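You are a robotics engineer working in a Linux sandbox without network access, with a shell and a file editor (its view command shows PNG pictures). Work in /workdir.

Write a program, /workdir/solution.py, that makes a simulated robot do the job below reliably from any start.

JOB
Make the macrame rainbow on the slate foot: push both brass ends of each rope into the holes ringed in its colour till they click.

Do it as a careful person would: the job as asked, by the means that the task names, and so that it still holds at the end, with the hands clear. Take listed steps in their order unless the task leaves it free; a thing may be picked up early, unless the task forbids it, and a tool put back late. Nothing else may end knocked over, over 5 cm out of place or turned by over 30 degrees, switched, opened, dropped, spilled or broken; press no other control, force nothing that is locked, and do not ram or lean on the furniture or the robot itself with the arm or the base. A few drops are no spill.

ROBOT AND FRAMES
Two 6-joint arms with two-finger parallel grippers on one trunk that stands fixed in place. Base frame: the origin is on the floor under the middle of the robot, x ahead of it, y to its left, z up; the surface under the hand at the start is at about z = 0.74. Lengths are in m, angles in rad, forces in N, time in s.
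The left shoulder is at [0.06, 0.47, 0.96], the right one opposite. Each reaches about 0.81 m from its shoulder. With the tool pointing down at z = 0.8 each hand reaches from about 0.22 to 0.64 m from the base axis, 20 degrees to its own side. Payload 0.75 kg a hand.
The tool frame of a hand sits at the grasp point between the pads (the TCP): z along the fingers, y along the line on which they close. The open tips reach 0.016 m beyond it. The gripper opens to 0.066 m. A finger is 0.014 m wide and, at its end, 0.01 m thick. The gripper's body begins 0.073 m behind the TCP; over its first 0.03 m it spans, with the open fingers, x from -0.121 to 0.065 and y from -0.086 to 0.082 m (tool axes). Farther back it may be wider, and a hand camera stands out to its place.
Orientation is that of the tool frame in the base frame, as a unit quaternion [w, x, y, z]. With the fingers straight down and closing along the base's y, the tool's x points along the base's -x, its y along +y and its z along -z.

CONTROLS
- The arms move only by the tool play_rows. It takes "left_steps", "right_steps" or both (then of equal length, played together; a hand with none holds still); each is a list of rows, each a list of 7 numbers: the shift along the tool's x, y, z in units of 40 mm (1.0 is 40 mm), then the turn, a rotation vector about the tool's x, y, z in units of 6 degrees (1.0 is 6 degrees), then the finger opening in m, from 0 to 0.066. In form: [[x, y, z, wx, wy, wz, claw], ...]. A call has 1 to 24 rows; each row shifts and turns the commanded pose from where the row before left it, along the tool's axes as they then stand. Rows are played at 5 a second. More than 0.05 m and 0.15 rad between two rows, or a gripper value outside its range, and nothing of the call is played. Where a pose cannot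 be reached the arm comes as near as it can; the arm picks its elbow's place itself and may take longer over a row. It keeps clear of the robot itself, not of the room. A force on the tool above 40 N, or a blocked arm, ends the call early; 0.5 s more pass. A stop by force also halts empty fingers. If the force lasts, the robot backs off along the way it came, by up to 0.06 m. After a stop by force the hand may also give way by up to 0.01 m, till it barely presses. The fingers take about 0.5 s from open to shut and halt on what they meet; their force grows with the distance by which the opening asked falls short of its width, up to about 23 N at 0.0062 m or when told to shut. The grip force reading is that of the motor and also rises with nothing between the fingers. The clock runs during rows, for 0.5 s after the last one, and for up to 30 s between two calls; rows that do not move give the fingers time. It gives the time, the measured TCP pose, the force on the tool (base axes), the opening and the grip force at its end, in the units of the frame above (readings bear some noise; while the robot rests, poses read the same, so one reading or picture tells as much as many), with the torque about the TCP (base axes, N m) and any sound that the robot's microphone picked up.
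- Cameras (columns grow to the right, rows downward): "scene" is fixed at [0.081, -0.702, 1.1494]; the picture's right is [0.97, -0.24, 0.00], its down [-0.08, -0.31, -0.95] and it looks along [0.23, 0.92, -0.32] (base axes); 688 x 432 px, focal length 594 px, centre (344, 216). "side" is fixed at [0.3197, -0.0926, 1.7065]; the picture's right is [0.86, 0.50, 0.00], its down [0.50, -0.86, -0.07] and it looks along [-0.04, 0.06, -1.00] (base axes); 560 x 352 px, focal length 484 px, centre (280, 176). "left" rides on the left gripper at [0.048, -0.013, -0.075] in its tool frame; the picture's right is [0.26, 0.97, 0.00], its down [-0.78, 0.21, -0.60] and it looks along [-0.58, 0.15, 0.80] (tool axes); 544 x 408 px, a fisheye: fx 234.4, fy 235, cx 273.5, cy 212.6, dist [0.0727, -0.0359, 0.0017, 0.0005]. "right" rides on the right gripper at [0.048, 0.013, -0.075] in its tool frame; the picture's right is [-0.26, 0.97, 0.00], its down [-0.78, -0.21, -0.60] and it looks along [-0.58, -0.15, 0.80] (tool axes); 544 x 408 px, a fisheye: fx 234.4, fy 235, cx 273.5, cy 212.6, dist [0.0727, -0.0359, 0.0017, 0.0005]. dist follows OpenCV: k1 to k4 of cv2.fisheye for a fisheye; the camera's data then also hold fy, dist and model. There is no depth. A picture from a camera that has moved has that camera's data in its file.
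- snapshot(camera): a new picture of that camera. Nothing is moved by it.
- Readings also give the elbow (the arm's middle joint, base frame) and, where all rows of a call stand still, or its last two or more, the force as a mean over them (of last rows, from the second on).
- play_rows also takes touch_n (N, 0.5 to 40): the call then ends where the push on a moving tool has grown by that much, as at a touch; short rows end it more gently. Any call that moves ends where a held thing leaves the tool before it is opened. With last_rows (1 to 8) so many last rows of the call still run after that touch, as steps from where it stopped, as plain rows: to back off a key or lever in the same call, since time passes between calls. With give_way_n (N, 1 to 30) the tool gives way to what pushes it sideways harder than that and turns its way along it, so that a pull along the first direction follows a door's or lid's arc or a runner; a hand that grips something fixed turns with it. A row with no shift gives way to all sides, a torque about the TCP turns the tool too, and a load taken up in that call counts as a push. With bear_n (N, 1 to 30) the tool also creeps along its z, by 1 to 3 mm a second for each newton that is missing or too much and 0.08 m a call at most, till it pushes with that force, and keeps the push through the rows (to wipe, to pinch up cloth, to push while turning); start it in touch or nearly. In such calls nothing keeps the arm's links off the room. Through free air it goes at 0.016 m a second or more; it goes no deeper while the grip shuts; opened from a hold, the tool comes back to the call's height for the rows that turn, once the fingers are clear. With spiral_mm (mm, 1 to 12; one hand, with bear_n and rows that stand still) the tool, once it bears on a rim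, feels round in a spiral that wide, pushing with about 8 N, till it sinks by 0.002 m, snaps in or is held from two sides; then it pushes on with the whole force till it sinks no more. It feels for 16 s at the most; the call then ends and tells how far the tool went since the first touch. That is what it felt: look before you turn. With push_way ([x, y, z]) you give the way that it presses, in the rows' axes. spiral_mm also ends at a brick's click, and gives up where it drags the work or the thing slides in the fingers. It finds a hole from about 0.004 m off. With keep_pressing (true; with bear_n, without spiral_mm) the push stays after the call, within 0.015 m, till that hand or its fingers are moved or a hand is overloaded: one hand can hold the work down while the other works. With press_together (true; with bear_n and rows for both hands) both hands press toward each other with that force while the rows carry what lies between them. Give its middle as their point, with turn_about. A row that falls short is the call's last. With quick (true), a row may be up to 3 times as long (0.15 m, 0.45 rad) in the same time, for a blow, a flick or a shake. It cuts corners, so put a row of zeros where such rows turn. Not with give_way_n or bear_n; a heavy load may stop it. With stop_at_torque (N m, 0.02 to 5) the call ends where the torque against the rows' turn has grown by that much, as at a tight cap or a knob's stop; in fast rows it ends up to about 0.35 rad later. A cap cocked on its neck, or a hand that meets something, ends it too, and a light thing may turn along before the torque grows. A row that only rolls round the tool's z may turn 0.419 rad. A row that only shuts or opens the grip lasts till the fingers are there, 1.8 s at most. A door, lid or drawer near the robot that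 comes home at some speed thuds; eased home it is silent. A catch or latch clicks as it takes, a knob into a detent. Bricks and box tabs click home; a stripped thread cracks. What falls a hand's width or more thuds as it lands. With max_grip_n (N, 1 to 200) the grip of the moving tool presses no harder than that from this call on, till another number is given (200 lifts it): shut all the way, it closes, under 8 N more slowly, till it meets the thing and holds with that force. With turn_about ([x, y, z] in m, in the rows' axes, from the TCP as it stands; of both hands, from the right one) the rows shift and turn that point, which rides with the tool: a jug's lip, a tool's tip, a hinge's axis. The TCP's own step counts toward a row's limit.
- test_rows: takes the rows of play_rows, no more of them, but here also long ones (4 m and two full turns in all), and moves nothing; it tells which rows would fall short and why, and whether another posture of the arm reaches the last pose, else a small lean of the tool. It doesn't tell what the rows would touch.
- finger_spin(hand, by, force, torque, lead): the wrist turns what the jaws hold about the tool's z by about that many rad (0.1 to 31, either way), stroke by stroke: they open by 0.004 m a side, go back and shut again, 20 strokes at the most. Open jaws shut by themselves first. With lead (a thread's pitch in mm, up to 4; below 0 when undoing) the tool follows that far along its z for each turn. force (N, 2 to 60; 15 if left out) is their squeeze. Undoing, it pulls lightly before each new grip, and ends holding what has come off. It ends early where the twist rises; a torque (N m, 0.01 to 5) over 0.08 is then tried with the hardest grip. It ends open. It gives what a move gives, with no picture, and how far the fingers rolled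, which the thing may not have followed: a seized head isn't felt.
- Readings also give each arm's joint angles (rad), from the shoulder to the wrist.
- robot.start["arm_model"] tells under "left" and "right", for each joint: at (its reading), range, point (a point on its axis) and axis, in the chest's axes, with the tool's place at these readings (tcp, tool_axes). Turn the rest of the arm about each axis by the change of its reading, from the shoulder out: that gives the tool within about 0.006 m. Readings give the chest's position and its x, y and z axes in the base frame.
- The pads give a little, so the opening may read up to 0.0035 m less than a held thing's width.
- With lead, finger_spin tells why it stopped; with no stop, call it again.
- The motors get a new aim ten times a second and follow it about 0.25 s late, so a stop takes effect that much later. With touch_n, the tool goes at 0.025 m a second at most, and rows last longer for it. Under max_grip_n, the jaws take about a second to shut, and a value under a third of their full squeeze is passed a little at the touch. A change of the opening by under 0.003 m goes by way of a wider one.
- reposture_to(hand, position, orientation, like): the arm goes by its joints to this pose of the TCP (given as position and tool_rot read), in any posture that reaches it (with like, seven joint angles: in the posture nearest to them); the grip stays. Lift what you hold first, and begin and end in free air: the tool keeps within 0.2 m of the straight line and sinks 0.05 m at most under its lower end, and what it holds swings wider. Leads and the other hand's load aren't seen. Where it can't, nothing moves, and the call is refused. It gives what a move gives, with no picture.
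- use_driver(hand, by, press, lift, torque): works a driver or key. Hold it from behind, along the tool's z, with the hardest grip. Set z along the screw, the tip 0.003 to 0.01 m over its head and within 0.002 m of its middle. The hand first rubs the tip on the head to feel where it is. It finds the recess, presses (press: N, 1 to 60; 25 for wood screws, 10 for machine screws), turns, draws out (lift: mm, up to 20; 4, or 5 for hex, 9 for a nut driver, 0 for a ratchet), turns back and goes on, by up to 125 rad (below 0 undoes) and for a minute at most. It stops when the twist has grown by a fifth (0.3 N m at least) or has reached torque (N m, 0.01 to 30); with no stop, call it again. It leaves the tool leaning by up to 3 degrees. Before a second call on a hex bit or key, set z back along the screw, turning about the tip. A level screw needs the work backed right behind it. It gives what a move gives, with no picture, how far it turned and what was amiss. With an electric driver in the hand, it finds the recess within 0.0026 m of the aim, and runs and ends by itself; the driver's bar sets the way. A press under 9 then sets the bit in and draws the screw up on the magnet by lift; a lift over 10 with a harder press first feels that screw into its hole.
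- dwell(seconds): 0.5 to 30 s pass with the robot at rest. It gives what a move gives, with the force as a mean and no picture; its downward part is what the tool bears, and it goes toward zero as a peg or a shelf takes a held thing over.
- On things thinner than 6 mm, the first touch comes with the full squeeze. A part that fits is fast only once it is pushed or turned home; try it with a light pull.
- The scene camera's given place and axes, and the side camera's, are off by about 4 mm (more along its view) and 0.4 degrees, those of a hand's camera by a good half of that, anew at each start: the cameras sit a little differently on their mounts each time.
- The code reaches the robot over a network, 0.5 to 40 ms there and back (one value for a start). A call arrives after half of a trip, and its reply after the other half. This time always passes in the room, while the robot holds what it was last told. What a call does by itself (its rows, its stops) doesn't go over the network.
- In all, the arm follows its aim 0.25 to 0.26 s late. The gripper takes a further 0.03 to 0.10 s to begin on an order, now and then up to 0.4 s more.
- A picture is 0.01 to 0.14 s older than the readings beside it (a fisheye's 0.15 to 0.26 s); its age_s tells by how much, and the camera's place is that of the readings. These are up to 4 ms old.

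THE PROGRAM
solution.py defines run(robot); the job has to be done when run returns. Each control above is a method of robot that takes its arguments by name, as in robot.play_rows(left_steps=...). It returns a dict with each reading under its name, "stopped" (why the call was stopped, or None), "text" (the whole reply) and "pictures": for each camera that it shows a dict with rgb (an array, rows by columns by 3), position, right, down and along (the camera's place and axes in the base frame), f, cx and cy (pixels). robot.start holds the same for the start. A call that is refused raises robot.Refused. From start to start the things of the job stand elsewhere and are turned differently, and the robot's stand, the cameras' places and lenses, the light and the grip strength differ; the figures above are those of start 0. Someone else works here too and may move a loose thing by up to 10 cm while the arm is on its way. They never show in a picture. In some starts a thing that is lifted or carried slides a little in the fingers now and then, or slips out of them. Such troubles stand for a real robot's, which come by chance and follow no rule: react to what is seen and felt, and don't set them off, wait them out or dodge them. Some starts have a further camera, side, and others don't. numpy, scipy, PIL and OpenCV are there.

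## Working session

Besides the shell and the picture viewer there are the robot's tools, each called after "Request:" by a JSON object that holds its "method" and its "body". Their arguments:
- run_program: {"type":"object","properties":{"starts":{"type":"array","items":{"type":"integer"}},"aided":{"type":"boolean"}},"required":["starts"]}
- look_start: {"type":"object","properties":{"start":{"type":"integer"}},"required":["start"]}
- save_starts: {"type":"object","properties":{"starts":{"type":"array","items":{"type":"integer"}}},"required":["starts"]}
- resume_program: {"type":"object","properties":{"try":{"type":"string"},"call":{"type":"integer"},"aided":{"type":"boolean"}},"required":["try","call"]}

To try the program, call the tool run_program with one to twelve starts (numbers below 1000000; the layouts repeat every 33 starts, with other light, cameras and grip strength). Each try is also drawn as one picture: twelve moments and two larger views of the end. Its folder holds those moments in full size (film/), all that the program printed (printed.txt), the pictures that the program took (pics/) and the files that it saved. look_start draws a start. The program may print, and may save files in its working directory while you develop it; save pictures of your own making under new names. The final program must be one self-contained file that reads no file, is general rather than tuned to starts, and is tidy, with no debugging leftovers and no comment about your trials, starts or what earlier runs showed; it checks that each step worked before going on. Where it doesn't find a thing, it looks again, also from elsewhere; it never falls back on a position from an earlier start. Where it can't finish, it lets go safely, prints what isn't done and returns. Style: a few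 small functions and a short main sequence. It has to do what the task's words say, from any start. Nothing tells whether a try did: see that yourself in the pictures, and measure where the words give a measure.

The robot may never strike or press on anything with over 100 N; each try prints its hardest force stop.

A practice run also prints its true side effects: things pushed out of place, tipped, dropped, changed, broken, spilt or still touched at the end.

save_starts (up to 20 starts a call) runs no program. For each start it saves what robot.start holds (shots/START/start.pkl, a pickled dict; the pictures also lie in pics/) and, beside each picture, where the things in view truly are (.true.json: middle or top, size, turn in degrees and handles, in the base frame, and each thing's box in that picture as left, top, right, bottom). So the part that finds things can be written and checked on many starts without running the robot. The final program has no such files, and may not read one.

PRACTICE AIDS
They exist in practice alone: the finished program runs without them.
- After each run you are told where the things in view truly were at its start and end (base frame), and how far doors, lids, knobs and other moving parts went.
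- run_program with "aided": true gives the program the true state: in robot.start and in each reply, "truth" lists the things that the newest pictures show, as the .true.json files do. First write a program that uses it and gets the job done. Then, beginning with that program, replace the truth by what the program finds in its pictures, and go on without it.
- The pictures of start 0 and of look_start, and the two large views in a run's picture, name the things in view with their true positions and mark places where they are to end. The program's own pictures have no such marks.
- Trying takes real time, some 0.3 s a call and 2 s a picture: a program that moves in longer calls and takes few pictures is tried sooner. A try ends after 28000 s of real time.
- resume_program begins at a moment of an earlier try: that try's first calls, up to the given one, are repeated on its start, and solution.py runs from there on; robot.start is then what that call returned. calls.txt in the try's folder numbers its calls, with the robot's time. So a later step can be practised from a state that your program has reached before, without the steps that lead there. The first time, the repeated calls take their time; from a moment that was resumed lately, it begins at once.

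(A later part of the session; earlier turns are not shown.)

View /workdir/view/a.png

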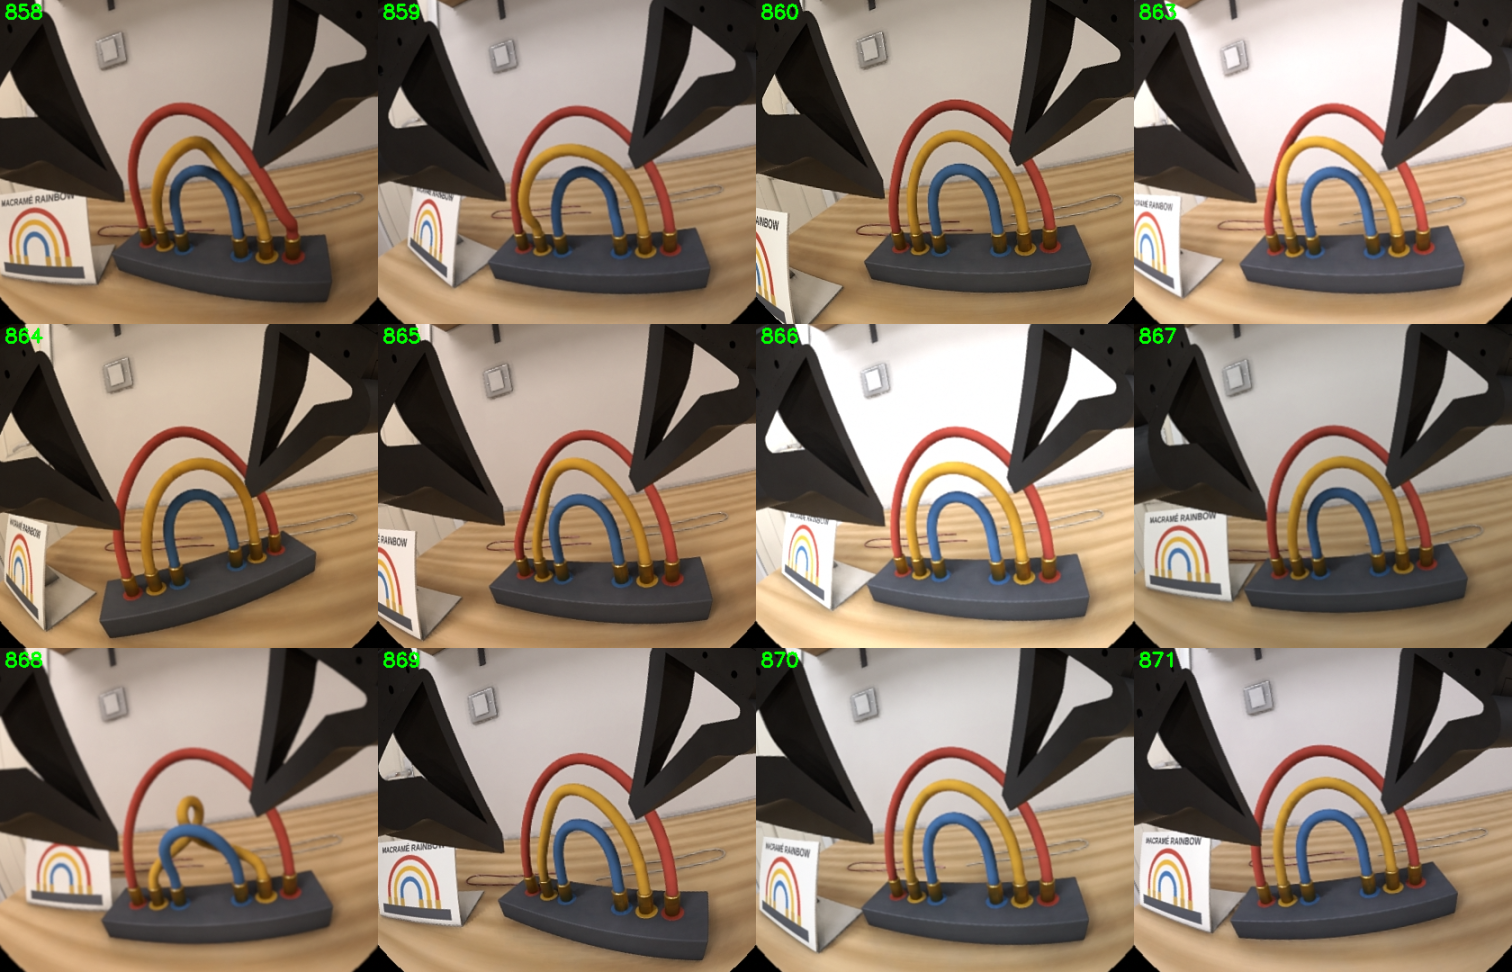

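```bash
cd /workdir && wc -l src/p?.py && sed -n 1,420p src/p4.py
```

```text
  391 src/p1.py
  179 src/p2.py
  449 src/p3.py
  705 src/p4.py
 1724 total


# ---------------------------------------------------------------- planning

HELD_OPENING, RELEASE_OPENING, APPROACH = 0.015, 0.019, 0.06
MOST_FAILURES, MOST_REGRIPS = 14, 5
DOUBTFUL = 0.55  # a plug that scores less is often something else
# Ways to set the jaws: opening and offset, then the cost of a rope under either finger and of the way itself.
# A finger that hugs the ferrule slides down into the groove beside it and wedges a neighbour aside.
JAWS = {(0.029, 0): ((300, 300), 0), (0.02, 0): ((120, 120), 0.25),
        (0.021, 0.0035): ((50, 300), 0.2), (0.021, -0.0035): ((300, 50), 0.2)}
SLANTED_JAWS = {(0.038, 0): ((300, 300), 0.4)}
Grasp = collections.namedtuple("Grasp", "cost plug tool opening wrist")


def ideal_hold(angle):
    """A plug in the tool frame, gripped behind the ferrule's middle, its pin at an angle to the fingers."""
    axis = np.array([np.sin(angle), 0, np.cos(angle)])
    return Plug(np.array([0.002, 0, 0.01]) + 0.0025 * axis, axis)


def holding(plug, sideways, held):
    """The tool pose that puts the held plug in another's place, the fingers closing along `sideways`."""
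    return plug.frame(sideways) @ np.linalg.inv(held.frame(Y))


def drawn_back(tool, distance=APPROACH):
    return tool @ pose(-distance * Z)


def over_hole(hole, heading, held, height):
    return holding(Plug(hole + (height + PIN_TIP) * Z, -Z), turn(Z * heading) @ Y, held)


def headings(arm, hole, held):
    """The directions from which the hand can put the held plug in a hole, the best first."""
    options = []
    for off_square in np.radians(np.arange(-40, 41, 4)):
        heading = arm.calibration.x[-1] + off_square
        tools = [over_hole(hole, heading, held, height) for height in (-0.014, 0.02)]
        if arm.choose_wrist(tools):
            gap = arm.room.clearance(tools, HELD_OPENING)
            stretch = np.linalg.norm(to_world(tools[0], -HAND * Z) - SHOULDER)
            if gap > 0.0005:
                options.append((abs(off_square) + 200 * max(0.004 - gap, 0) + 30 * max(stretch - 0.575, 0), heading))
    return [heading for _, heading in sorted(options)]


def grasps(arm, plug, ropes, angles, slant=0):
    """Ways to grip a plug, the best first: deep, with room for the hand, and with no rope under the fingers.

    The first of the angles between pin and fingers is preferred.
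    With a slant the jaws do not stand square to the plug; they turn it as they shut.
    """
    cells = np.vstack([*ropes.values(), np.zeros(3)])
    others = cKDTree(cells[plug.distance(cells, 0.03) > 0.0115])
    plug = Plug(plug.centre, turn(Z * slant) @ plug.axis, plug.colour, plug.score)
    across = plug.frame(unit(np.cross(plug.axis, (0.1, 0.2, 1))))[:3, :3]
    options = []
    for (opening, aside), (fear, toll) in (SLANTED_JAWS if slant else JAWS).items():
        fingers, fear = np.array([finger_points(opening, side) for side in (-1, 1)]), np.array(fear)
        toll += 1.2 * (opening < 0.025 and not plug.colour)  # a piece of rope is gripped without a close look
        toll += 0.8 * (aside != 0 and plug.centre[2] > TABLE + 0.015)  # a hugging finger pushes a standing plug away
        toll += 3 * (0 < plug.score < DOUBTFUL)
        for angle, roll in np.radians(grid(angles, np.arange(0, 360, 5))):
            tool = holding(plug, across @ (np.cos(roll), np.sin(roll), 0), ideal_hold(angle)) @ pose(aside * Y)
            shallow = max(TABLE + 0.0005 - to_world(tool, fingers)[..., 2].min(), 0) / max(-tool[2, 2], 0.15)
            way_in = [drawn_back(tool, shallow + back) for back in (0, 0.015, 0.035, APPROACH)]
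            if tool[2, 2] > -0.15 or shallow > 0.0045 or not (wrist := arm.choose_wrist(way_in)):
                continue
            tips, body = (np.concatenate([to_world(t, points) for t in way_in], -2) for points in (fingers, HAND_BODY))
            gap = min(arm.room.gaps(np.vstack(tips))[1].min(), np.min(arm.room.gaps(body)) - 0.006)
            if gap > 0.001 and not arm.room.behind_arch(tool):
                on_tips, on_body = (np.maximum(0.005 - others.query(points, distance_upper_bound=0.01)[0], 0)
                                    for points in (tips, body))
                cost = (300 * shallow + 8 * (shallow > 0) * tool[2, 1] ** 2 + 150 * max(0.008 - gap, 0)
                        + fear @ (on_tips.max(1) + on_tips.sum(1) / 50) + 60 * on_body.max()
                        + 80 * max(-arm.room.from_arches(body, 2), 0)
                        + abs(angle - np.radians(angles[0])) + toll + 1.5 * arm.room.repetition(way_in[0]))
                options.append(Grasp(cost, plug, way_in[0], opening, wrist))
    return sorted(options, key=lambda grasp: grasp.cost)


def leash_path(arm, start, end, held, rise):
    """Joint angles between two postures that lead the held plug on a level line and turn it little, or None.

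    Where a seated plug stands in the way, the line bows out to the front.
    """
    path = [start, *joint_stops(start, end, min(0.3, 0.4 * np.abs(end - start).max()))]
    places = np.linspace(*(to_world(arm.calibration.hand(q), held.centre) for q in (start, end)), len(path))
    places[:, 2] = places[:, 2].max() + rise
    gaps = arm.room.gaps(np.linspace(places[0], places[-1], 30))[1]
    if gaps.min() < min(gaps[0] - 0.001, FERRULE_RADIUS + 0.005):
        places -= 0.03 * np.outer(np.sin(np.linspace(0, np.pi, len(path))), arm.calibration.foot()[:3, 0])
    path = [arm.calibration.bring(q, held.centre, place) for q, place in zip(path, places)]
    if any(q is None for q in path):
        return None
    tools = [arm.calibration.hand(q) for q in path]
    turns = [np.linalg.norm(twist_between(*pair)[3:]) for pair in [(tools[0], tools[-1]), *zip(tools, tools[1:])]]
    winds_rope = sum(turns[1:]) > min(turns[0] + 0.7, 2.1)
    return None if winds_rope or arm.room.clearance(tools, HELD_OPENING) < 0.002 else path


def plan_leash(arm, start, held):
    """For a plug whose rope is already fast: the way to its hole and the heading there, or None."""
    hole = arm.room.hole(held.colour, -min(arm.room.seated[held.colour]))
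    for heading in headings(arm, hole, held)[:5]:
        tools = [over_hole(hole, heading, held, height) for height in (0.012, -0.014)]
        ends = [arm.calibration.joints_for(tools[0], wrist) for wrist in (1, -1) if arm.choose_wrist(tools, [wrist])]
        for end in sorted(ends, key=lambda q: np.abs(q - start).max()):
            for rise in (0.008, 0.025, 0.05):
                if (path := leash_path(arm, start, end, held, rise)) is not None:
                    return path, heading
    return None


def plan_grasp(arm, plugs, ropes):
    """The best grasp of any of these plugs, or None; a second end must also get to its hole.

    The short blue rope goes in best with steep fingers; flat ones can wedge its other end against the foot.
    """
    options = []
    for plug in plugs:
        steep = plug.colour == "blue" and not arm.room.seated["blue"]
        options += grasps(arm, plug, ropes, (46, 54, 62) if steep else (62, 54, 46))[:20]
    for grasp in sorted(options, key=lambda grasp: grasp.cost - 3 * grasp.plug.score):
        if not arm.room.seated[grasp.plug.colour]:
            return grasp
        held = grasp.plug.seen_from(grasp.tool)
        held.centre[1] = 0
        for wrist in (grasp.wrist, -grasp.wrist):
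            if (arm.choose_wrist([drawn_back(grasp.tool), grasp.tool], [wrist])
                    and plan_leash(arm, arm.calibration.joints_for(grasp.tool, wrist), held)):
                return grasp._replace(wrist=wrist)
    return None


def first_that_drags(arm, options, shift, lift=0):
    """The first of these grasps from which the hand can rise and make this shift, and the poses it then passes."""
    for grasp in options:
        way = [shifted(grasp.tool, step) for step in ((shift[2] + lift) * Z, shift + lift * Z, shift)]
        passed = [grasp.tool, *np.linspace(way[0], way[1], 8), way[2]]
        wrist = arm.choose_wrist([drawn_back(grasp.tool), *passed, drawn_back(way[2])])
        if wrist and arm.room.clearance(passed[1:], grasp.opening) > 0.004:
            return grasp._replace(wrist=wrist), way if lift else way[:2]
    return None


def hidden_ends(room, views, colour, cells):
    """Where the loose end of a fast rope may hang unseen: under the leg that comes down away from its holes."""
    x, y, z = to_local(room.calibration.foot(), cells).T
    leg = cells[(np.hypot(x, abs(y) - HOLE_OFFSET[colour]) > 0.02) & (abs(z - 0.03) < 0.015)]
    leg = leg[(room.gaps(leg)[1] > 0.015) & (sum(view.shows(colour, leg) for view in views) > 2.1)]
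    if len(leg) < 10:
        return []
    thickest = max(cKDTree(leg).query_ball_point(leg, 0.018), key=len)
    return [Plug(leg[thickest].mean(0) - 0.035 * Z, -Z, colour, DOUBTFUL)]


def plan_rehang(arm, plugs, ropes):
    """Where to grip a rope that is fast at one end, and how to shift its other end to the front of the foot."""
    for plug in sorted(plugs, key=lambda plug: -plug.score):
        pieces = [Plug(plug.centre - back * plug.axis, plug.axis) for back in (0, 0.03, 0.045)]
        options = [grasp for piece in pieces for grasp in grasps(arm, piece, ropes, (110, 90, 70, 50, 30))[:8]]
        shift = to_world(arm.calibration.foot(), -(0.03 + HOLE_OFFSET[plug.colour] / 2) * X) - plug.centre
        shift[2] = max(FOOT_TOP - plug.tip()[2], 0) + 0.008
        if drag := first_that_drags(arm, sorted(options, key=lambda grasp: grasp.cost), shift):
            return drag
    return None


def rope_pieces(cells, plugs=()):
    """The ends and short pieces of a rope, each facing both ways, in the form of plugs."""
    lines = [(plug.centre, plug.axis) for plug in plugs]
    for near in sorted(cKDTree(cells).query_ball_point(cells, 0.015), key=len, reverse=True):
        centre = cells[near].mean(0)
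        if len(near) > 20 and all(np.linalg.norm(centre - other) > 0.025 for other, _ in lines):
            lines.append((centre, np.linalg.svd(cells[near] - centre)[2][0]))
    return [Plug(centre, way * axis) for centre, axis in lines for way in (1, -1)]


def plan_haul(arm, views, colour, ropes, least_turn):
    """Where to grip a fast rope that has fallen aside, and how to swing it round its seated end to the front."""
    side, cells = min(arm.room.seated[colour]), ropes[colour]
    hole, inward = arm.room.hole(colour, side), arm.calibration.foot()[:3, :3] @ (-0.6, -0.8 * side, 0)
    cells = cells[(arm.room.gaps(cells)[1] > 0.012) & (sum(view.shows(colour, cells) for view in views) > 2.1)]
    options = []
    for piece in rope_pieces(cells):
        radius = np.linalg.norm((piece.centre - hole)[:2])
        shift = hole + 0.9 * radius * inward + max(piece.centre[2] - FOOT_TOP, 0.03) * Z - piece.centre
        if 0.04 < radius < ROPE_LENGTH[colour] / 2 and (piece.centre - hole) @ inward < radius * np.cos(least_turn):
            options += [(grasp.cost - 25 * radius, grasp, shift) for grasp in grasps(arm, piece, ropes, (90, 60))[:6]]
    options.sort(key=lambda option: option[0])
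    return next(filter(None, (first_that_drags(arm, [grasp], shift) for _, grasp, shift in options)), None)


def plan_fetch(arm, views, colour, plugs, ropes):
    """How to bring the loose end of a fast rope to the front: by that end if it is well seen, else by the rope."""
    sure = [plug for plug in plugs if plug.score > DOUBTFUL]
    guessed = plugs[len(sure):] + hidden_ends(arm.room, views, colour, ropes[colour])
    return (plan_rehang(arm, sure, ropes) or plan_haul(arm, views, colour, ropes, 1.3)
            or plan_rehang(arm, guessed, ropes) or plan_haul(arm, views, colour, ropes, 0.7))


def plan_drag(arm, colour, plugs, ropes, lift=0):
    """Where to grip a lying rope and how to shift it into the open, lifted so far on the way; or None.

    The shift goes partly sideways and the grip leads it, which draws the two ends apart.
    A rope that reaches under the platform is drawn well out, or it would slide off the table's edge there.
    """
    lying = arm.room.lying_part(ropes[colour])
    whole = np.vstack([lying[::10], *((plug.centre, plug.tip()) for plug in plugs)])
    if len(whole) < 2:
        return None
    sideways = np.r_[np.linalg.svd(whole[:, :2] - whole[:, :2].mean(0), full_matrices=False)[2][1], 0]
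    cells = np.vstack(list(ropes.values()))
    others = cKDTree(np.vstack([cells[cKDTree(whole).query(cells)[0] > 0.018], np.zeros(3)]))
    outward = 0.15 if whole[:, 0].min() < PLATFORM_EDGE + 0.025 else -1

    def crowding(shift):
        way = [whole + share * shift for share in (0, 0.25, 0.5, 0.75, 1)]
        gaps = [arm.room.gaps(points)[1].min() for points in way]
        apart = np.array([others.query(points)[0] for points in way])
        outside = np.maximum((0.3, -0.42) - way[-1].min(0)[:2], 0) + np.maximum(way[-1].max(0)[:2] - (0.44, 0.08), 0)
        return (0.15 * np.linalg.norm(shift) + outside.sum() + max(0.04 - abs(shift @ sideways), 0)
                + max(0.05 - gaps[-1], 0) + 10 * max(min(gaps[0], 0.02) - min(gaps), 0)
                + 3 * max(0.04 - apart[-1].min(), 0) + np.mean(apart[1:] < 0.015) + 2 * max(outward - shift[0], 0))

    shifts = grid(np.arange(-0.2, 0.21, 0.02), np.arange(-0.32, 0.3, 0.02), [0])
    pieces = [Plug(np.r_[piece.centre[:2], TABLE + FERRULE_RADIUS], piece.axis * (1, 1, 0))
              for piece in rope_pieces(lying[lying[:, 2] < TABLE + 0.013], plugs)]
    options = [grasp for piece in pieces for slant in (0, -0.55, 0.55)
               for grasp in grasps(arm, piece, ropes, (90, 75, 60), slant)[:2]]
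    shortest = np.clip(0.04 * len(arm.room.tried), 0.045, 0.22)  # where short shifts did not help, go farther
    for shift in sorted(shifts[np.linalg.norm(shifts, axis=1) > shortest], key=crowding)[:200]:
        lead = 4 * unit(shift) + 10 * sideways * np.sign(shift @ sideways)
        options.sort(key=lambda grasp: grasp.cost - grasp.plug.centre @ lead)
        if drag := first_that_drags(arm, options, shift + 0.008 * Z, lift):
            return drag
    return None


# ---------------------------------------------------------------- the steps

# Ways to look at a rope: the hand's heading and tilt in degrees, and the camera's distance.
LYING_SIGHTS = ((60, 20, 0.24), (0, -18, 0.24), (70, -25, 0.24))
STANDING_SIGHTS = ((40, 40, 0.24), (0, 0, 0.3), (-15, 40, 0.24), (10, 60, 0.22))


def survey_foot(arm):
    """Find the foot and the card beside it."""
    views = []
    for x, y, heading, tilt in ((0.48, -0.08, 0, 12), (0.48, -0.2, 10, 25), (0.5, 0.05, 30, 30), (0.4, -0.1, 0, 0)):
        views += arm.views_of((x, y, TABLE), [(heading, tilt, 0.33)])
        if arm.calibration.foot_known():
            beside = to_world(arm.calibration.foot(), 0.18 * Y - 0.03 * X)
            arm.room.card = find_card(views + arm.views_of(beside, [(0, 42, 0.32), (20, 20, 0.3), (90, 20, 0.3)]))
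            return
    raise Trouble("the foot was not found")


def survey_rope(arm, colour, attempt):
    """Views that show where a rope's loose ends are, roughly, and that place; it varies with the attempt."""
    if arm.room.seated[colour]:
        front, along = ((1, 0.3), (0.4, -1), (0.4, 1.2))[attempt % 3]
        side = min(arm.room.seated[colour])
        return [], to_world(arm.calibration.foot(), HOLE_OFFSET[colour] * (along * side * Y - front * X))
    x = (0.28, 0.33, 0.25)[attempt % 3]
    views = [view for y in (-0.05, -0.2, -0.35) for view in arm.views_of((x, y, TABLE), [(0, 0, 0.38)])]
    lying = arm.room.lying_part(find_ropes(views)[colour])
    return views, lying.mean(0) if len(lying) else to_world(arm.calibration.foot(), -0.03 * X)


def loose_ends(room, views, colour):
    plugs = [plug for plug in find_plugs(views, colour, 0.3 if room.seated[colour] else 0.5)
             if np.all(room.gaps(np.array([plug.centre, plug.tip()]))[1] > (0.003, -0.004))]
    return [plug for plug in plugs if plug.score > plugs[0].score - 0.15][:2 - len(room.seated[colour])]


def find_ends(arm, colour, attempt):
    """A rope's loose ends and the views that show them; doubtful ones are looked at from closer by."""
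    views, target = survey_rope(arm, colour, attempt)
    sights = np.array(STANDING_SIGHTS if arm.room.seated[colour] else LYING_SIGHTS) + ((0, 25, -20)[attempt % 3], 0, 0)
    views += arm.views_of(target, sights)
    if not views:
        raise Trouble("the rope cannot be looked at")
    plugs = loose_ends(arm.room, views, colour)
    if plugs and plugs[0].score < 0.75:
        views += arm.views_of(np.mean([plug.centre for plug in plugs], 0), sights[-2:] + (20, 0, -0.05))
        plugs = loose_ends(arm.room, views, colour)
    return plugs, views


def close_on(arm, tool, opening, plug=None):
    """Move in along the fingers, which may just meet the table, and shut them. A plug is sighted on the way."""
    arm.opening = opening
    arm.settle(drawn_back(tool, 0.022), 0.0015)
    if plug:
        tool = shifted(tool, sidestep(arm.look(), plug, tool[:3, 1]))
        arm.settle(drawn_back(tool, 0.022), 0.001)
    with contextlib.suppress(Trouble):  # it may stop a little short
        arm.glide(tool, 0.006)
    arm.relax()
    if np.linalg.norm(arm.tool[:3, 3] - tool[:3, 3]) > 0.007:
        raise Trouble("something is in the fingers' way")
    arm.grip(0)
    if not (0.0125 < arm.width < 0.0165 if plug else 0.006 < arm.width):
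        raise Trouble("the fingers closed on nothing, or on the wrong thing")


def drag_clear(arm, grasp, way):
    """Grip a rope, lead it through these poses of the hand and let go."""
    arm.room.tried.append(grasp.tool)
    arm.swing(drawn_back(grasp.tool), grasp.wrist)
    close_on(arm, grasp.tool, grasp.opening)
    for tool in way:
        arm.glide(tool, 0.01)
    let_go(arm)


def pick_up(arm, grasp, views, fussy):
    """Look at the plug once more from close by and grip it. Returns it in the tool frame."""
    arm.room.tried.append(grasp.tool)
    arm.swing(drawn_back(grasp.tool), grasp.wrist)
    close = arm.look()
    plug = refine_plug(views + [close], grasp.plug, 0.002)
    if score_plug([close], plug) < 0.45 or np.linalg.norm(plug.centre - grasp.plug.centre) > 0.008:
        if fussy:
            raise Trouble("the plug is hidden, or not where it was seen")
        plug = grasp.plug
    tool = holding(plug, grasp.tool[:3, 1], grasp.plug.seen_from(grasp.tool))
    tool[2, 3] += max(TABLE + 0.0005 - to_world(tool, hand_points(grasp.opening))[:, 2].min(), 0)
    close_on(arm, tool, grasp.opening, plug)
    close = arm.look()
    held = check_hold(arm, plug.seen_from(arm.tool), close)
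    behind = to_world(arm.tool, held.centre - np.outer(FERRULE_HALF + np.linspace(0.003, 0.012, 4), held.axis))
    shown = {colour: close.shows(colour, behind).mean() for colour in HOLE_OFFSET}
    if max(shown.values()) > shown[held.colour] + 0.3:
        raise Trouble("the plug belongs to another rope")
    if fussy and held.centre[2] > FINGER_TIP + 0.001:
        raise Trouble("the grip is too shallow")
    return held


def check_hold(arm, held, view=None):
    """Measure the plug between the fingers anew, in this view or a fresh one."""
    view = view or arm.look()
    if arm.width < 0.0125:
        raise Trouble("the plug slipped out of the fingers")
    seen = measure_held(view, arm.calibration.seat(), held)
    if seen.score < 0.4:
        slid = measure_held(view, arm.calibration.seat(), held, (-0.02, -0.015, -0.01, 0.009))
        seen = slid if slid.score > 0.5 else seen
    return seen


def plan_landing(arm, hole, heading, held, side):
    """How to let a hanging rope down in front of its hole: the joint angles from above down to there."""
    offset, axes, options = HOLE_OFFSET[held.colour], arm.calibration.foot()[:3, :3], []
    for share, aside, wrist in grid([1, 0.8, 0.6, 0.4], np.arange(0, 0.1, 0.02), [1, -1]):
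        front = hole - axes @ (share * (0.05 + offset), side * aside, 0)
        down = [over_hole(front, heading, held, height) for height in np.linspace(0.04 + 2 * offset, 0.02, 5)]
        way_in = strides(down[-1], over_hole(hole, heading, held, 0.008), 0.02)
        path = [arm.calibration.joints_for(tool, wrist) for tool in down]
        if all(q is not None for q in path) and arm.choose_wrist([down[-1], way_in[-1]], [wrist]):
            tight = max(0.008 - arm.room.clearance([*down, *way_in[:-1]], HELD_OPENING), 0)
            travel = np.abs(np.diff([arm.q, *path], axis=0)).max(1) @ (0.3, 1, 1, 1, 1)
            options.append((30 * tight + 0.15 * (1 - share) + aside + 0.01 * travel, path))
    return min(options, key=lambda option: option[0])[1] if options else None


def carry_first(arm, held, side):
    """Bring a plug upright to its hole, low from the front, so that the other end trails in front of the foot."""
    for heading in headings(arm, arm.room.hole(held.colour, side), held):
        if path := plan_landing(arm, arm.room.hole(held.colour, side), heading, held, side):
            break
    else:
        raise Trouble("the hole is out of reach")
    arm.swing(arm.calibration.hand(path[0]), np.sign(path[0][4]), least_height=arm.tool[2, 3])
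    arm.follow(path[1:])
    held = check_hold(arm, held)
    hole = arm.room.hole(held.colour, side)
    front = (to_world(arm.tool, held.tip()) - hole) * (1, 1, 0)
    for share in (0.7, 0):
        arm.glide(over_hole(hole + share * front, heading, held, 0.008), 0.012)
    return heading


def carry_second(arm, held):
    plan = plan_leash(arm, arm.q, held)
    if plan is None:
        raise Trouble("no way to the hole")
    arm.follow(plan[0])
    return plan[1]


def pin_depth(arm, held):
    return FOOT_TOP - to_world(arm.tool, held.tip())[2]


def enter_hole(arm, held, side, heading, probe):
    """Hover over the hole, a little beyond or short of it by `probe`, and lower the pin gently."""
    for look in range(5):
        goal = over_hole(arm.room.hole(held.colour, side) + probe * turn(Z * heading) @ X, heading, held, 0.003)
        miss = to_world(arm.tool, held.tip()) - to_world(goal, held.tip())
        if look == 4 or np.linalg.norm(miss * (1, 1, 0.4)) < 0.0012:
            break
        arm.settle(goal)
        held = steadied(held, check_hold(arm, held))
    for depth in (0.003, 0.006, 0.009, 0.009):
        arm.glide(shifted(goal, -depth * Z), 0.003)
    return held


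def steadied(held, seen):
    """The mean of two measurements of the held plug, unless it has slid between them."""
    if abs((seen.tip() - held.tip()) @ X) > 0.002:
        return seen
    return Plug((held.centre + seen.centre) / 2, held.axis + seen.axis, held.colour, seen.score)
```

```bash
cd /workdir && sed -n 420,705p src/p4.py
```

```text
def push(arm, held, start, force, rock=(0, 0)):
    """Bear on the plug while tipping it by so many degrees about its pin. Returns whether it pays to go on.

    The wrist yields outwards, which would wedge the pin, so the push leans back against the drift from `start`.
    """
    outward = np.cross(held.axis, Y)
    drift = (to_local(start, to_world(arm.tool, held.centre)) - held.centre) @ outward
    way = unit(held.axis - np.clip(0.2 + drift / 0.006, -0.2, 0.6) * outward)
    rows = np.c_[np.zeros((4, 3)), np.outer([1, 1, 1, 0], rock[0] * Y + rock[1] * outward) / 18, np.zeros(4)]
    reply = arm.robot.play_rows(right_steps=rows.tolist(), bear_n=force, give_way_n=1, push_way=way.tolist(),
                                turn_about=(held.tip() - 0.006 * held.axis).tolist())
    return not (arm.read(reply)["stopped"] or arm.clicked or arm.width < 0.0125)


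def press(arm, held):
    """Push the pin down ever harder till it clicks, rocking it if it sticks.

    The depth tells when to give up: too little and it has missed the hole, too much and it slides in the fingers.
    """
    start, circle = arm.tool, np.array([(1, 0), (0, 1), (-1, 0), (0, -1)])
    rocks = np.diff(np.vstack([np.zeros((6, 2)), 2 * circle, 4 * circle, (0, 0)]), axis=0)
    for force, rock in zip([4, 8, 12, 15] + [18] * 3 + [21] * 6 + [24], rocks):
        if not push(arm, held, start, force, rock) or force > 15 and not 0.0055 < pin_depth(arm, held) < 0.016:
            break
    if arm.clicked and arm.width > 0.0125:
        push(arm, held, start, 15)
    arm.calibration.doubt_foot(0.002)
    arm.relax()


def resists_pull(arm):
    pulled = shifted(arm.tool, 0.007 * Z)
    arm.glide(pulled, 0.004)
    short = pulled[2, 3] - arm.tool[2, 3]
    arm.relax()
    return short > 0.0035


def latches(arm, held):
    """Press a plug that stands in its hole. Returns whether it clicked and then bore a light pull."""
    press(arm, held)
    if arm.width < 0.0125 and not arm.clicked:
        raise Trouble("the plug slipped out of the fingers")
    return arm.clicked and resists_pull(arm)


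def leave_standing(arm):
    """Let go of a plug that sticks in its hole short of the click, to take a fresh hold of it later."""
    arm.relax()
    let_go(arm)
    raise Trouble("the pin sticks in its hole")


def withdraw(arm, held):
    """Lift the pin clear of the foot, pulling too lightly to lift the foot with it. Returns the plug as held."""
    arm.relax()
    asked = arm.tool[2, 3]
    while pin_depth(arm, held) > -0.004:
        if asked - arm.tool[2, 3] > 0.011:
            leave_standing(arm)
        arm.glide(shifted(arm.tool, 0.005 * Z), 0.003)
        asked += 0.005
    held = check_hold(arm, held)
    arm.clicked = False
    return held


def leave_seated(arm, held, side):
    """Press a latched plug right down, as the latch has some play, and let go."""
    arm.room.mark_seated(held.colour, side)
    start = arm.tool
    for force in (8, 15, 22):
        if arm.width > 0.0125:
            push(arm, held, start, force)
    arm.relax()
    let_go(arm)


def turned_aside(arm, held, side, heading):
    """A heading that takes the fingers away from the rope's loose end, which may be caught under them."""
    hole = arm.room.hole(held.colour, side)
    options = [option for option in headings(arm, hole, held)[:9]
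               if arm.choose_wrist([arm.tool, over_hole(hole, option, held, -0.014)], [arm.wrist])]
    return min([heading, *options], key=lambda option: side * option)


def push_home(arm, held, side, heading):
    """Put the pin in its hole and press it home; where it misses the hole, try a little to either side."""
    for misses, probe in enumerate((-0.0015, 0.0005, -0.0037, -0.0005, -0.0025, 0.003, -0.006)):
        if misses == 2 and not arm.room.seated[held.colour]:
            heading = turned_aside(arm, held, side, heading)
        home = over_hole(arm.room.hole(held.colour, side), heading, held, -0.014)
        if arm.room.clearance([home], HELD_OPENING) < -0.001:
            raise Trouble("the plug has slid too far between the fingers")
        arm.room.unsure = (held.colour, side)
        held = enter_hole(arm, held, side, heading, probe)
        if pin_depth(arm, held) > 0.003 or misses > 2:  # the rope's other end may be propping the hand up
            if latches(arm, held):
                return leave_seated(arm, held, side)
            held = check_hold(arm, held)
            if pin_depth(arm, held) > 0.005:
                leave_standing(arm)
        held = withdraw(arm, held)
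    raise Trouble("the pin did not go home")


def press_again(arm, colour, side):
    """Take a fresh hold of a plug that stands in its hole, each time from another side; press it or set it in anew."""
    plug, held = Plug(arm.room.hole(colour, side) + (FERRULE_HALF + 0.005) * Z, -Z, colour), ideal_hold(np.radians(54))
    held.colour = colour
    for heading in np.roll(headings(arm, arm.room.hole(colour, side), held), -3 * (arm.room.regrips - 1)):
        tool = holding(plug, turn(Z * heading) @ Y, held)
        if wrist := arm.choose_wrist([drawn_back(tool), tool]):
            arm.swing(drawn_back(tool), wrist)
            arm.look()
            inward = -0.0015 * side * arm.calibration.foot()[:3, 1]  # away from the neighbour already seated
            tool[:2, 3] += (arm.room.hole(colour, side) + inward - plug.centre)[:2]
            close_on(arm, tool, 0.022)
            if latches(arm, held):
                return leave_seated(arm, held, side)
            return push_home(arm, withdraw(arm, held), side, heading)
    raise Trouble("the hole is out of reach")


def let_go(arm):
    """Open a little, back away, and open wide. Where there is no room behind, the hand goes more upwards."""
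    arm.grip(min(max(RELEASE_OPENING, arm.width + 0.004, arm.opening), WIDE_OPEN))
    arm.glide(drawn_back(arm.tool, 0.035), 0.008)
    retreats = [shifted(drawn_back(arm.tool, back), (0.07 - back) * Z) for back in (0.05, 0.025, 0)]
    arm.glide(max(retreats, key=lambda tool: min(arm.room.clearance([tool], arm.opening), 0.01)))
    arm.grip(WIDE_OPEN)


def set_down(arm):
    """Take what the hand holds clear of the foot and lower it to the table.

    A loose rope is laid flat where it came from; let go upright, it could stay hooked on a finger.
    """
    origin, arm.room.origin = arm.room.origin, None
    points = np.vstack([hand_points(RELEASE_OPENING), ideal_hold(np.radians(54)).tip()])
    for back in np.arange(0, 0.15, 0.02):
        above_table = shifted(arm.tool, -back * arm.calibration.foot()[:3, 0])
        drop = arm.room.gaps(to_world(above_table, points))[0].min() - 0.008
        if drop < 0.01 or all(arm.room.gaps(to_world(above_table, points) - share * drop * Z)[1].min() > 0.008
                              for share in (0, 0.5, 1)):
            break
    if drop < 0.01:
        return
    arm.glide(shifted(arm.tool, 0.015 * Z), 0.01)
    arm.glide(shifted(above_table, 0.015 * Z), 0.01)
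    if origin:
        arm.swing(shifted(origin.tool, 0.06 * Z), origin.wrist, least_height=1.0)
    arm.glide(shifted(origin.tool, 0.008 * Z) if origin else shifted(above_table, -drop * Z), 0.01)


def recover(arm):
    """After a step went wrong: take the load off the hand, put down what it holds and let go."""
    for step in (Arm.relax, set_down, set_down, let_go, let_go):
        if arm.opening < WIDE_OPEN and (step is not set_down or arm.opening < 0.006 < arm.width and not arm.clicked):
            with contextlib.suppress(Trouble, arm.robot.Refused):
                step(arm)


def rope_in_the_way(room, colour, plugs, views, ropes):
    """Another loose rope that lies across this loose one, or against one of these plugs; or None."""
    lying = room.lying_part(ropes[colour])
    for other in (c for c, sides in room.seated.items() if c != colour and not sides):
        if not room.seated[colour] and len(lying) and lies_across(views, colour, other, lying):
            return other
        for plug in plugs:
            distances = plug.distance(room.on_open_table(ropes[other], 0.05))
            if np.sum((distances > 0.012) & (distances < 0.03)) > 25:
                return other
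    return None


def choose_grasp(arm, colour, attempt):
    """A grasp of a loose end, the views, and the side of its hole. If the end is hard to get at, a rope is shifted.

    A rope that crosses itself untwists if the end of its lower leg goes in first.
    """
    fast = arm.room.seated[colour]
    for good_enough in (3, np.inf) if fast else (1.2, 2, np.inf):
        ends, views = find_ends(arm, colour, attempt)
        ropes = find_ropes(views)
        plugs = ends if fast or attempt > 7 else lower_ends(views, ends, ropes)
        grasp, drag = plan_grasp(arm, plugs, ropes), None
        to_free = plugs if attempt % 3 < 2 and (len(plugs) < len(ends) or fast and arm.room.tried) else []
        if good_enough < np.inf and (other := rope_in_the_way(arm.room, colour, to_free, views, ropes)):
            its_plugs, its_views = find_ends(arm, other, attempt)
            drag = plan_drag(arm, other, its_plugs, find_ropes(its_views), lift=0 if fast else 0.08)
        if not drag and (grasp.cost if grasp else 99) > good_enough:
            drag = plan_fetch(arm, views, colour, plugs, ropes) if fast else plan_drag(arm, colour, plugs, ropes)
        if not drag:
            break
        drag_clear(arm, *drag)
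    if grasp is None:
        raise Trouble("no loose end can be gripped")
    if fast:
        return grasp, views, -min(fast)
    path = follow_rope(grasp.plug, ends, ropes)
    return grasp, views, -1 if bends_left(path, ropes[colour]) else 1  # the rope must arch towards its other hole


def plug_one_end(arm, colour, attempt):
    arm.clicked, arm.room.regrips, arm.room.origin = False, 0, None
    grasp, views, side = choose_grasp(arm, colour, attempt)
    held = pick_up(arm, grasp, views, fussy=attempt % 3 < 2)
    if arm.room.seated[colour]:
        heading = carry_second(arm, held)
    else:
        arm.glide(shifted(arm.tool, 0.04 * Z), 0.01)
        held = check_hold(arm, held)
        arm.room.origin = grasp
        arm.rise(1.0)
        heading = carry_first(arm, held, side)
    push_home(arm, check_hold(arm, held), side, heading)


def survey_holes(arm):
    """Look at the foot. Returns the holes, as colour and side, seen with their plug in them, and those seen empty."""
    views = arm.views_of(arm.calibration.foot()[:3, 3], [(20, 45, 0.26), (-10, 45, 0.26)])
    if not views:
        raise Trouble("the foot cannot be looked at")
    stub, rim = grid([0], [-0.003, 0, 0.003], [-0.003, 0, 0.003]), grid([-0.007, 0.007], [-0.007, 0.007], [0])
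    filled, empty = set(), set()
    for view, colour, side in itertools.product(views, HOLE_OFFSET, (-1, 1)):
        ring, brass, rope = (view.shows(material, arm.room.hole(colour, side) + points).mean() for material, points
                             in ((colour, rim), ("yellow", stub + 0.018 * Z), (colour, stub + 0.035 * Z)))
        if min(brass, rope) > 0.3:
            filled.add((colour, side))
        elif ring > 0.5 and brass < 0.2:
            empty.add((colour, side))
    return filled, empty - filled


def inspect(arm):
    """Press home an end that was left standing in its hole, and strike off one that has left a finished arch."""
    room, (filled, empty) = arm.room, survey_holes(arm)
    if room.unsure in filled and room.regrips < MOST_REGRIPS:
        room.regrips += 1
        press_again(arm, *room.unsure)
    elif room.unsure in filled:
        room.mark_seated(*room.unsure, clicked=arm.clicked)
    elif room.unsure in empty:
        room.unsure = None
    for colour, side in empty:
        if len(room.seated[colour]) == 2:
            room.seated[colour].remove(side)
            raise Trouble(f"an end of the {colour} rope has come out")


def next_job(room, failures):
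    """The outermost rope that still has an end to plug in, with the number of its ends seated; or None."""
    jobs = [(colour, len(sides)) for colour, sides in room.seated.items() if len(sides) < 2]
    return next((job for job in jobs if failures[job] < MOST_FAILURES), None)


def run(robot):
    park_left_hand(robot)
    arm = Arm(robot)
    arm.look()
    home, failures = arm.tool, collections.Counter()
    while job := next_job(arm.room, failures):
        try:
            if arm.room.card is None:
                survey_foot(arm)
            if arm.room.unsure:
                inspect(arm)
            if job == next_job(arm.room, failures):
                plug_one_end(arm, job[0], failures[job])
            if len(arm.room.seated[job[0]]) == 2:
                inspect(arm)
        except (Trouble, robot.Refused) as trouble:
            print(f"{job[0]} rope: {trouble}")
            failures[job] += 1
            recover(arm)
    with contextlib.suppress(Trouble, robot.Refused):
        arm.swing(home, 1)
    for colour, sides in arm.room.seated.items():
        if len(sides) < 2:
            print(f"Not done: {2 - len(sides)} end(s) of the {colour} rope are not plugged in.")
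    for colour, _ in arm.room.unclicked:
        print(f"Not done: an end of the {colour} rope stands in its hole but has not clicked.")
```

View /workdir/runs/075_start868/film.png

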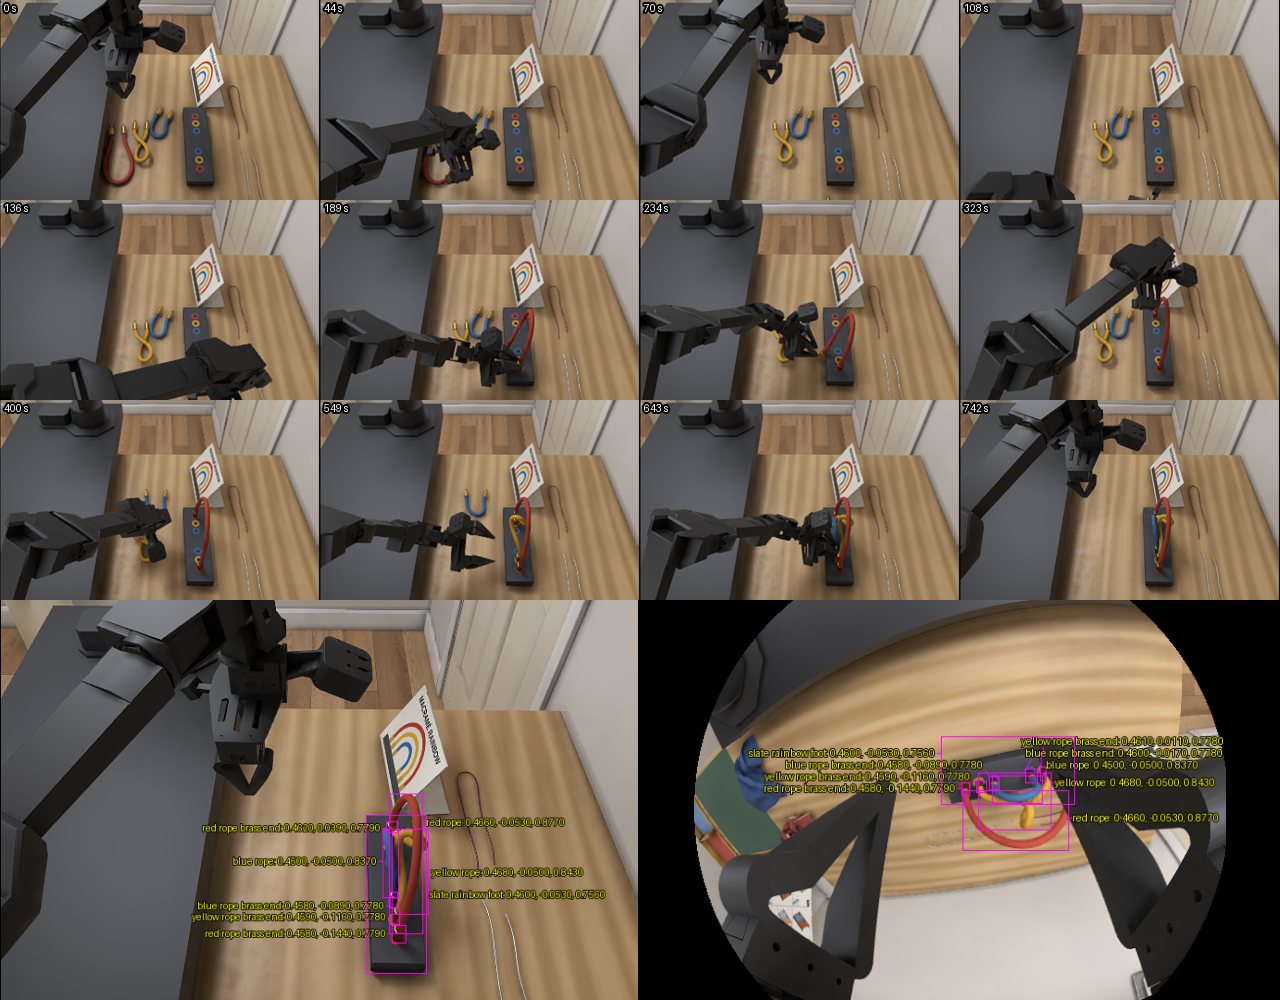

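```bash
cd /workdir && cat tools/sheet.py; ls runs/075_start868/pics | grep png | wc -l; ls runs/075_start868/pics | grep png | tr '\n' ' '; cat mk.sh; ls dev tools
```

```text
import sys,glob,cv2,numpy as np,os
# sheet.py cols width RUN first last step
c,w,r,a,b,s=sys.argv[1:7]; c=int(c); w=int(w)
fs=sorted(glob.glob(f'/workdir/runs/{r}/pics/*right*.png'),key=lambda f:int(f.split('/')[-1].split('_')[0]))
idx=range(int(a),int(b),int(s)) if len(sys.argv)==7 else map(int,sys.argv[7].split(','))
ims=[]
for i in idx:
    im=cv2.imread(fs[i])[::-1,::-1].copy(); im=cv2.resize(im,(w,w*3//4),interpolation=cv2.INTER_AREA)
    cv2.putText(im,f'{i}',(3,16),0,0.55,(0,255,0),2); ims.append(im)
while len(ims)%c: ims.append(0*ims[0])
cv2.imwrite('/workdir/view/a.png',np.vstack([np.hstack(ims[i:i+c]) for i in range(0,len(ims),c)])); print(len(fs))
115
000_left.png 000_right.png 000_scene.png 000_side.png 002_right.png 005_right.png 009_right.png 012_right.png 017_right.png 021_right.png 025_right.png 028_right.png 032_right.png 035_right.png 039_right.png 061_right.png 064_right.png 068_right.png 072_right.png 077_right.png 080_right.png 084_right.png 087_right.png 092_right.png 097_right.png 103_right.png 105_right.png 116_right.png 119_right.png 123_right.png 127_right.png 132_right.png 135_right.png 138_right.png 142_right.png 147_right.png 150_right.png 156_right.png 158_right.png 170_right.png 174_right.png 180_right.png 207_right.png 212_right.png 215_right.png 218_right.png 221_right.png 227_right.png 233_right.png 242_right.png 273_right.png 276_right.png 279_right.png 282_right.png 285_right.png 288_right.png 292_right.png 295_right.png 298_right.png 301_right.png 304_right.png 307_right.png 311_right.png 314_right.png 317_right.png 320_right.png 340_right.png 343_right.png 346_right.png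 349_right.png 353_right.png 356_right.png 362_right.png 369_right.png 378_right.png 380_right.png 393_right.png 396_right.png 401_right.png 427_right.png 431_right.png 434_right.png 437_right.png 442_right.png 454_right.png 461_right.png 467_right.png 495_right.png 498_right.png 501_right.png 504_right.png 507_right.png 510_right.png 513_right.png 516_right.png 520_right.png 527_right.png 531_right.png 542_right.png 544_right.png 557_right.png 560_right.png 567_right.png 593_right.png 598_right.png 601_right.png 604_right.png 608_right.png 613_right.png 619_right.png 622_right.png 629_right.png 632_right.png 656_right.png 659_right.png #!/bin/bash
# usage: mk.sh True|False [extra python line]
cd /workdir; (cat src/p?.py; echo; echo "AIDED=$1"; cat dev/dbg.py; echo "$2") > solution.py; python -m py_compile solution.py && echo built
dev:
afterclick.py
cal.pkl
dbg.py
e1.py
e2.py
e3.py
e4.py
e5.py
e6.py
e7.py
e8.py
e9.py
jam.py
jam2.py
jam3.py
lib0.py
lib1.py
presslog.py
probe1.py
provoke.py
provoke2.py
provoke3.py
vis1.py

tools:
brief.sh
cache2.py
cache_first.py
cal1.py
cal2.py
cal3.py
cam.py
card.py
cells.py
common.py
cross1.py
cross2.py
cross3.py
dragstat.py
ed.py
empty.py
ends.py
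fake.py
fing.py
fing2.py
fric.py
herr.py
lay.py
mont.py
moves.py
multi.py
path.py
press.sh
probestat.py
replay.py
scorestat.py
second.py
sheet.py
show.py
t1.py
t10.py
t11.py
t12.py
t13.py
t14.py
t15.py
t16.py
t17.py
t18.py
t19.py
t2.py
t20.py
t21.py
t22.py
t23.py
t24.py
t25.py
t3.py
t30.py
t31.py
t32.py
t33.py
t34.py
t35.py
t36.py
t37.py
t38.py
t39.py
t4.py
t40.py
t41.py
t42.py
t43.py
t44.py
t45.py
t46.py
t47.py
t48.py
t49.py
t5.py
t50.py
t6.py
t62.py
t63.py
t64.py
t65.py
t66.py
t67.py
t68.py
t69.py
t7.py
t70.py
t71.py
t72.py
t73.py
t74.py
t75.py
t76.py
t77.py
t78.py
t8.py
t80.py
t81.py
t82.py
t83.py
t84.py
t85.py
t9.py
tidy.py
trouble.sh
turnstat.py
zoom.py
```

```bash
cd /workdir && python tools/sheet.py 6 320 075_start868 50 86 1; cat tools/replay.py; grep -n "def lower_ends" -A32 src/p3.py; grep -n "def lies_across" -B30 -A22 src/p3.py
```

```text
112
exec(open('/workdir/tools/common.py').read())
import json
def replay(run,upto=999):
    """views of a run without a log (wide-open pictures only)"""
    start=pickle.load(open(f'/workdir/shots/{run.split("start")[1]}/start.pkl','rb'))
    class R: pass
    r=R(); r.start=start; arm=Arm(r); V={}
    for i,f in enumerate(sorted(glob.glob(f'/workdir/runs/{run}/pics/*right.png'),key=lambda f:int(f.split('/')[-1].split('_')[0]))[:upto]):
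        if i==0: continue
        p=json.load(open(f[:-3]+'json')); p['rgb']=cv2.imread(f)[...,::-1].copy()
        cam=pose(p['position'],Rotation.from_matrix(np.column_stack([p[w] for w in('right','down','along')])).as_matrix())
        tool=cam@np.linalg.inv(arm.calibration.mount)
        v=View(p,tool,arm.calibration.mount,0.066)
        px=v.pixels(to_world(tool,np.vstack([finger_points(0.02,s) for s in(-1,1)])))
        if np.mean(sample(p['rgb'][...,1].astype(np.float32),px)<85)>0.8: continue
        opts=[]
        for w in (1,-1):
            q=inverse(tool,w)
            if q is None: continue
            a=copy.copy(arm); a.calibration=copy.deepcopy(arm.calibration); a.q=q; a.width=0.066
            a.robot=R(); a.robot.snapshot=lambda camera:{'pictures':{'right':p}}
            x0=a.calibration.x.copy(); v=a.look()
            opts.append((np.linalg.norm((a.calibration.x-x0)[:18])-0.002*(w==1),w,a,v))
        if not opts: continue
        _,w,arm,v=min(opts,key=lambda o:o[0]); V[i]=v; v.foot=arm.calibration.foot()
    arm.room=Room(arm.calibration)
    return arm,V
140:def lower_ends(views, ends, ropes):
141-    """The ends of a lying rope, less one whose leg lies on top where the rope crosses itself."""
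142-    return [end for end in ends if not crosses_on_top(views, end.colour, follow_rope(end, ends, ropes))] or ends
143-
144-
145-class Room:
146-    """What the hand has to keep clear of: table, platform, foot, card and the plugs already seated.
147-
148-    `unsure` is the hole, if any, where a plug may have been left short of its click, `regrips` counts the fresh
149-    holds taken there, and `unclicked` holds the holes given up on. `tried` holds the tool poses of the grasps
150-    tried since the last plug went home, and `origin` the grasp by which a loose rope was last lifted.
151-    """
152-
153-    def __init__(self, calibration):
154-        self.calibration, self.card, self.unsure, self.origin, self.tried = calibration, None, None, None, []
155-        self.seated, self.unclicked, self.regrips = {colour: set() for colour in HOLE_OFFSET}, set(), 0
156-
157-    def mark_seated(self, colour, side, clicked=True):
158-        self.seated[colour].add(side)
159-        self.unclicked = self.unclicked - {(colour, side)} if clicked else self.unclicked | {(colour, side)}
160-        self.unsure, self.origin, self.tried = None, None, []
161-
162-    def hole(self, colour, side):
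163-        return to_world(self.calibration.foot(), side * HOLE_OFFSET[colour] * Y)
164-
165-    def distances(self, points):
166-        """Distances of points from the table and from each of the other things."""
167-        on_foot = to_local(self.calibration.foot(), points)
168-        gaps = [points[:, 2] - TABLE, box_distance(on_foot + FOOT_HALF[2] * Z, FOOT_HALF),
169-                box_distance(points - PLATFORM, PLATFORM_HALF)]
170-        if self.card is not None:
171-            on_card = to_local(self.card, points)
172-            gaps.append(np.maximum(box_distance(on_card - CARD_BULK, CARD_HALF), on_card @ CARD_NORMAL) - 0.008)
40-        match = sum(np.mean([view.shows(material, places[:, None] + points @ axes.T).mean(1)
41-                             for material, points in marks.items()], 0) ** 2 for view in views)
42-        if match.max() > best[0]:
43-            best = (match.max(), pose(places[match.argmax()], axes))
44-    return best[1]
45-
46-
47-def find_ropes(views):
48-    """The places over the table that most views show as rope or brass, by colour; brass counts as yellow."""
49-    def solid_ones(cells):
50-        votes = np.zeros((len(cells), 4), np.float32)
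51-        for view in views:
52-            pixels = view.pixels(cells)
53-            votes += np.column_stack([sample(view.like[material], pixels) for material in (*HOLE_OFFSET, "anything")])
54-            keep = votes[:, 3] - votes[:, :3].sum(1) < 1.5
55-            cells, votes = cells[keep], votes[keep]
56-        return np.c_[cells, votes[:, :3].argmax(1)][votes[:, :3].sum(1) > np.maximum(0.72 * votes[:, 3], 1.5)]
57-
58-    heights = TABLE + np.arange(0.006, 0.17, 0.005)
59-    solid = in_parts(solid_ones, grid(np.arange(0.14, 0.66, 0.004), np.arange(-0.5, 0.22, 0.004), heights), 30000)
60-    return {colour: flattened(solid[solid[:, 3] == k, :3]) for k, colour in enumerate(HOLE_OFFSET)}
61-
62-
63-def flattened(cells):
64-    """Views from above make a lying rope look tall; drop the places just over it."""
65-    height = cells[:, 2] - TABLE
66-    lying = cKDTree(np.vstack([cells[height < 0.008, :2], np.zeros(2)]))
67-    return cells[(height < 0.013) | (height > 0.06) | (lying.query(cells[:, :2])[0] > 0.013)]
68-
69-
70:def lies_across(views, colour, other, cells):
71-    """Whether another rope shows in the gaps of the rope that lies in these places."""
72-    xs, ys = (np.arange(low - 0.06, high + 0.06, 0.002) for low, high in zip(cells.min(0)[:2], cells.max(0)[:2]))
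73-    plane = grid(xs, ys, [TABLE + 0.009]).reshape(len(xs), len(ys), 3)
74-    disc, areas = cv2.getStructuringElement(cv2.MORPH_ELLIPSE, (15, 15)), []
75-    for view in views:
76-        bridged = cv2.erode(cv2.morphologyEx(view.shows(colour, plane), cv2.MORPH_CLOSE, disc), np.ones((2, 2)))
77-        areas.append(np.sum((bridged > 0.5) & (view.shows(other, plane) > 0.5)))
78-    return np.median(areas) > 12
79-
80-
81-def follow_rope(plug, ends, ropes):
82-    """The likeliest of many paths along a lying rope, from this plug to the other end if that was seen.
83-
84-    At a cost, the path may pass unseen under another rope or under the platform.
85-    """
86-    trees = [cKDTree(np.vstack([*cells, [plug.centre] * 5])[:, :2]) for cells in ([ropes[plug.colour]], ropes.values())]
87-    paths, ways, costs = plug.centre[None, None, :2], np.arctan2(-plug.axis[1:2], -plug.axis[:1]), np.zeros(1)
88-    turns = np.linspace(-0.9, 0.9, 13)
89-    for _ in np.arange(0.02, ROPE_LENGTH[plug.colour], 0.01):
90-        ways, paths = (ways[:, None] + turns).ravel(), np.repeat(paths, len(turns), 0)
91-        places = paths[:, -1] + 0.01 * np.c_[np.cos(ways), np.sin(ways)]
92-        off_own, off_any = ((tree.query(places, 5)[0].mean(1) / 0.005) ** 2 for tree in trees)
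```

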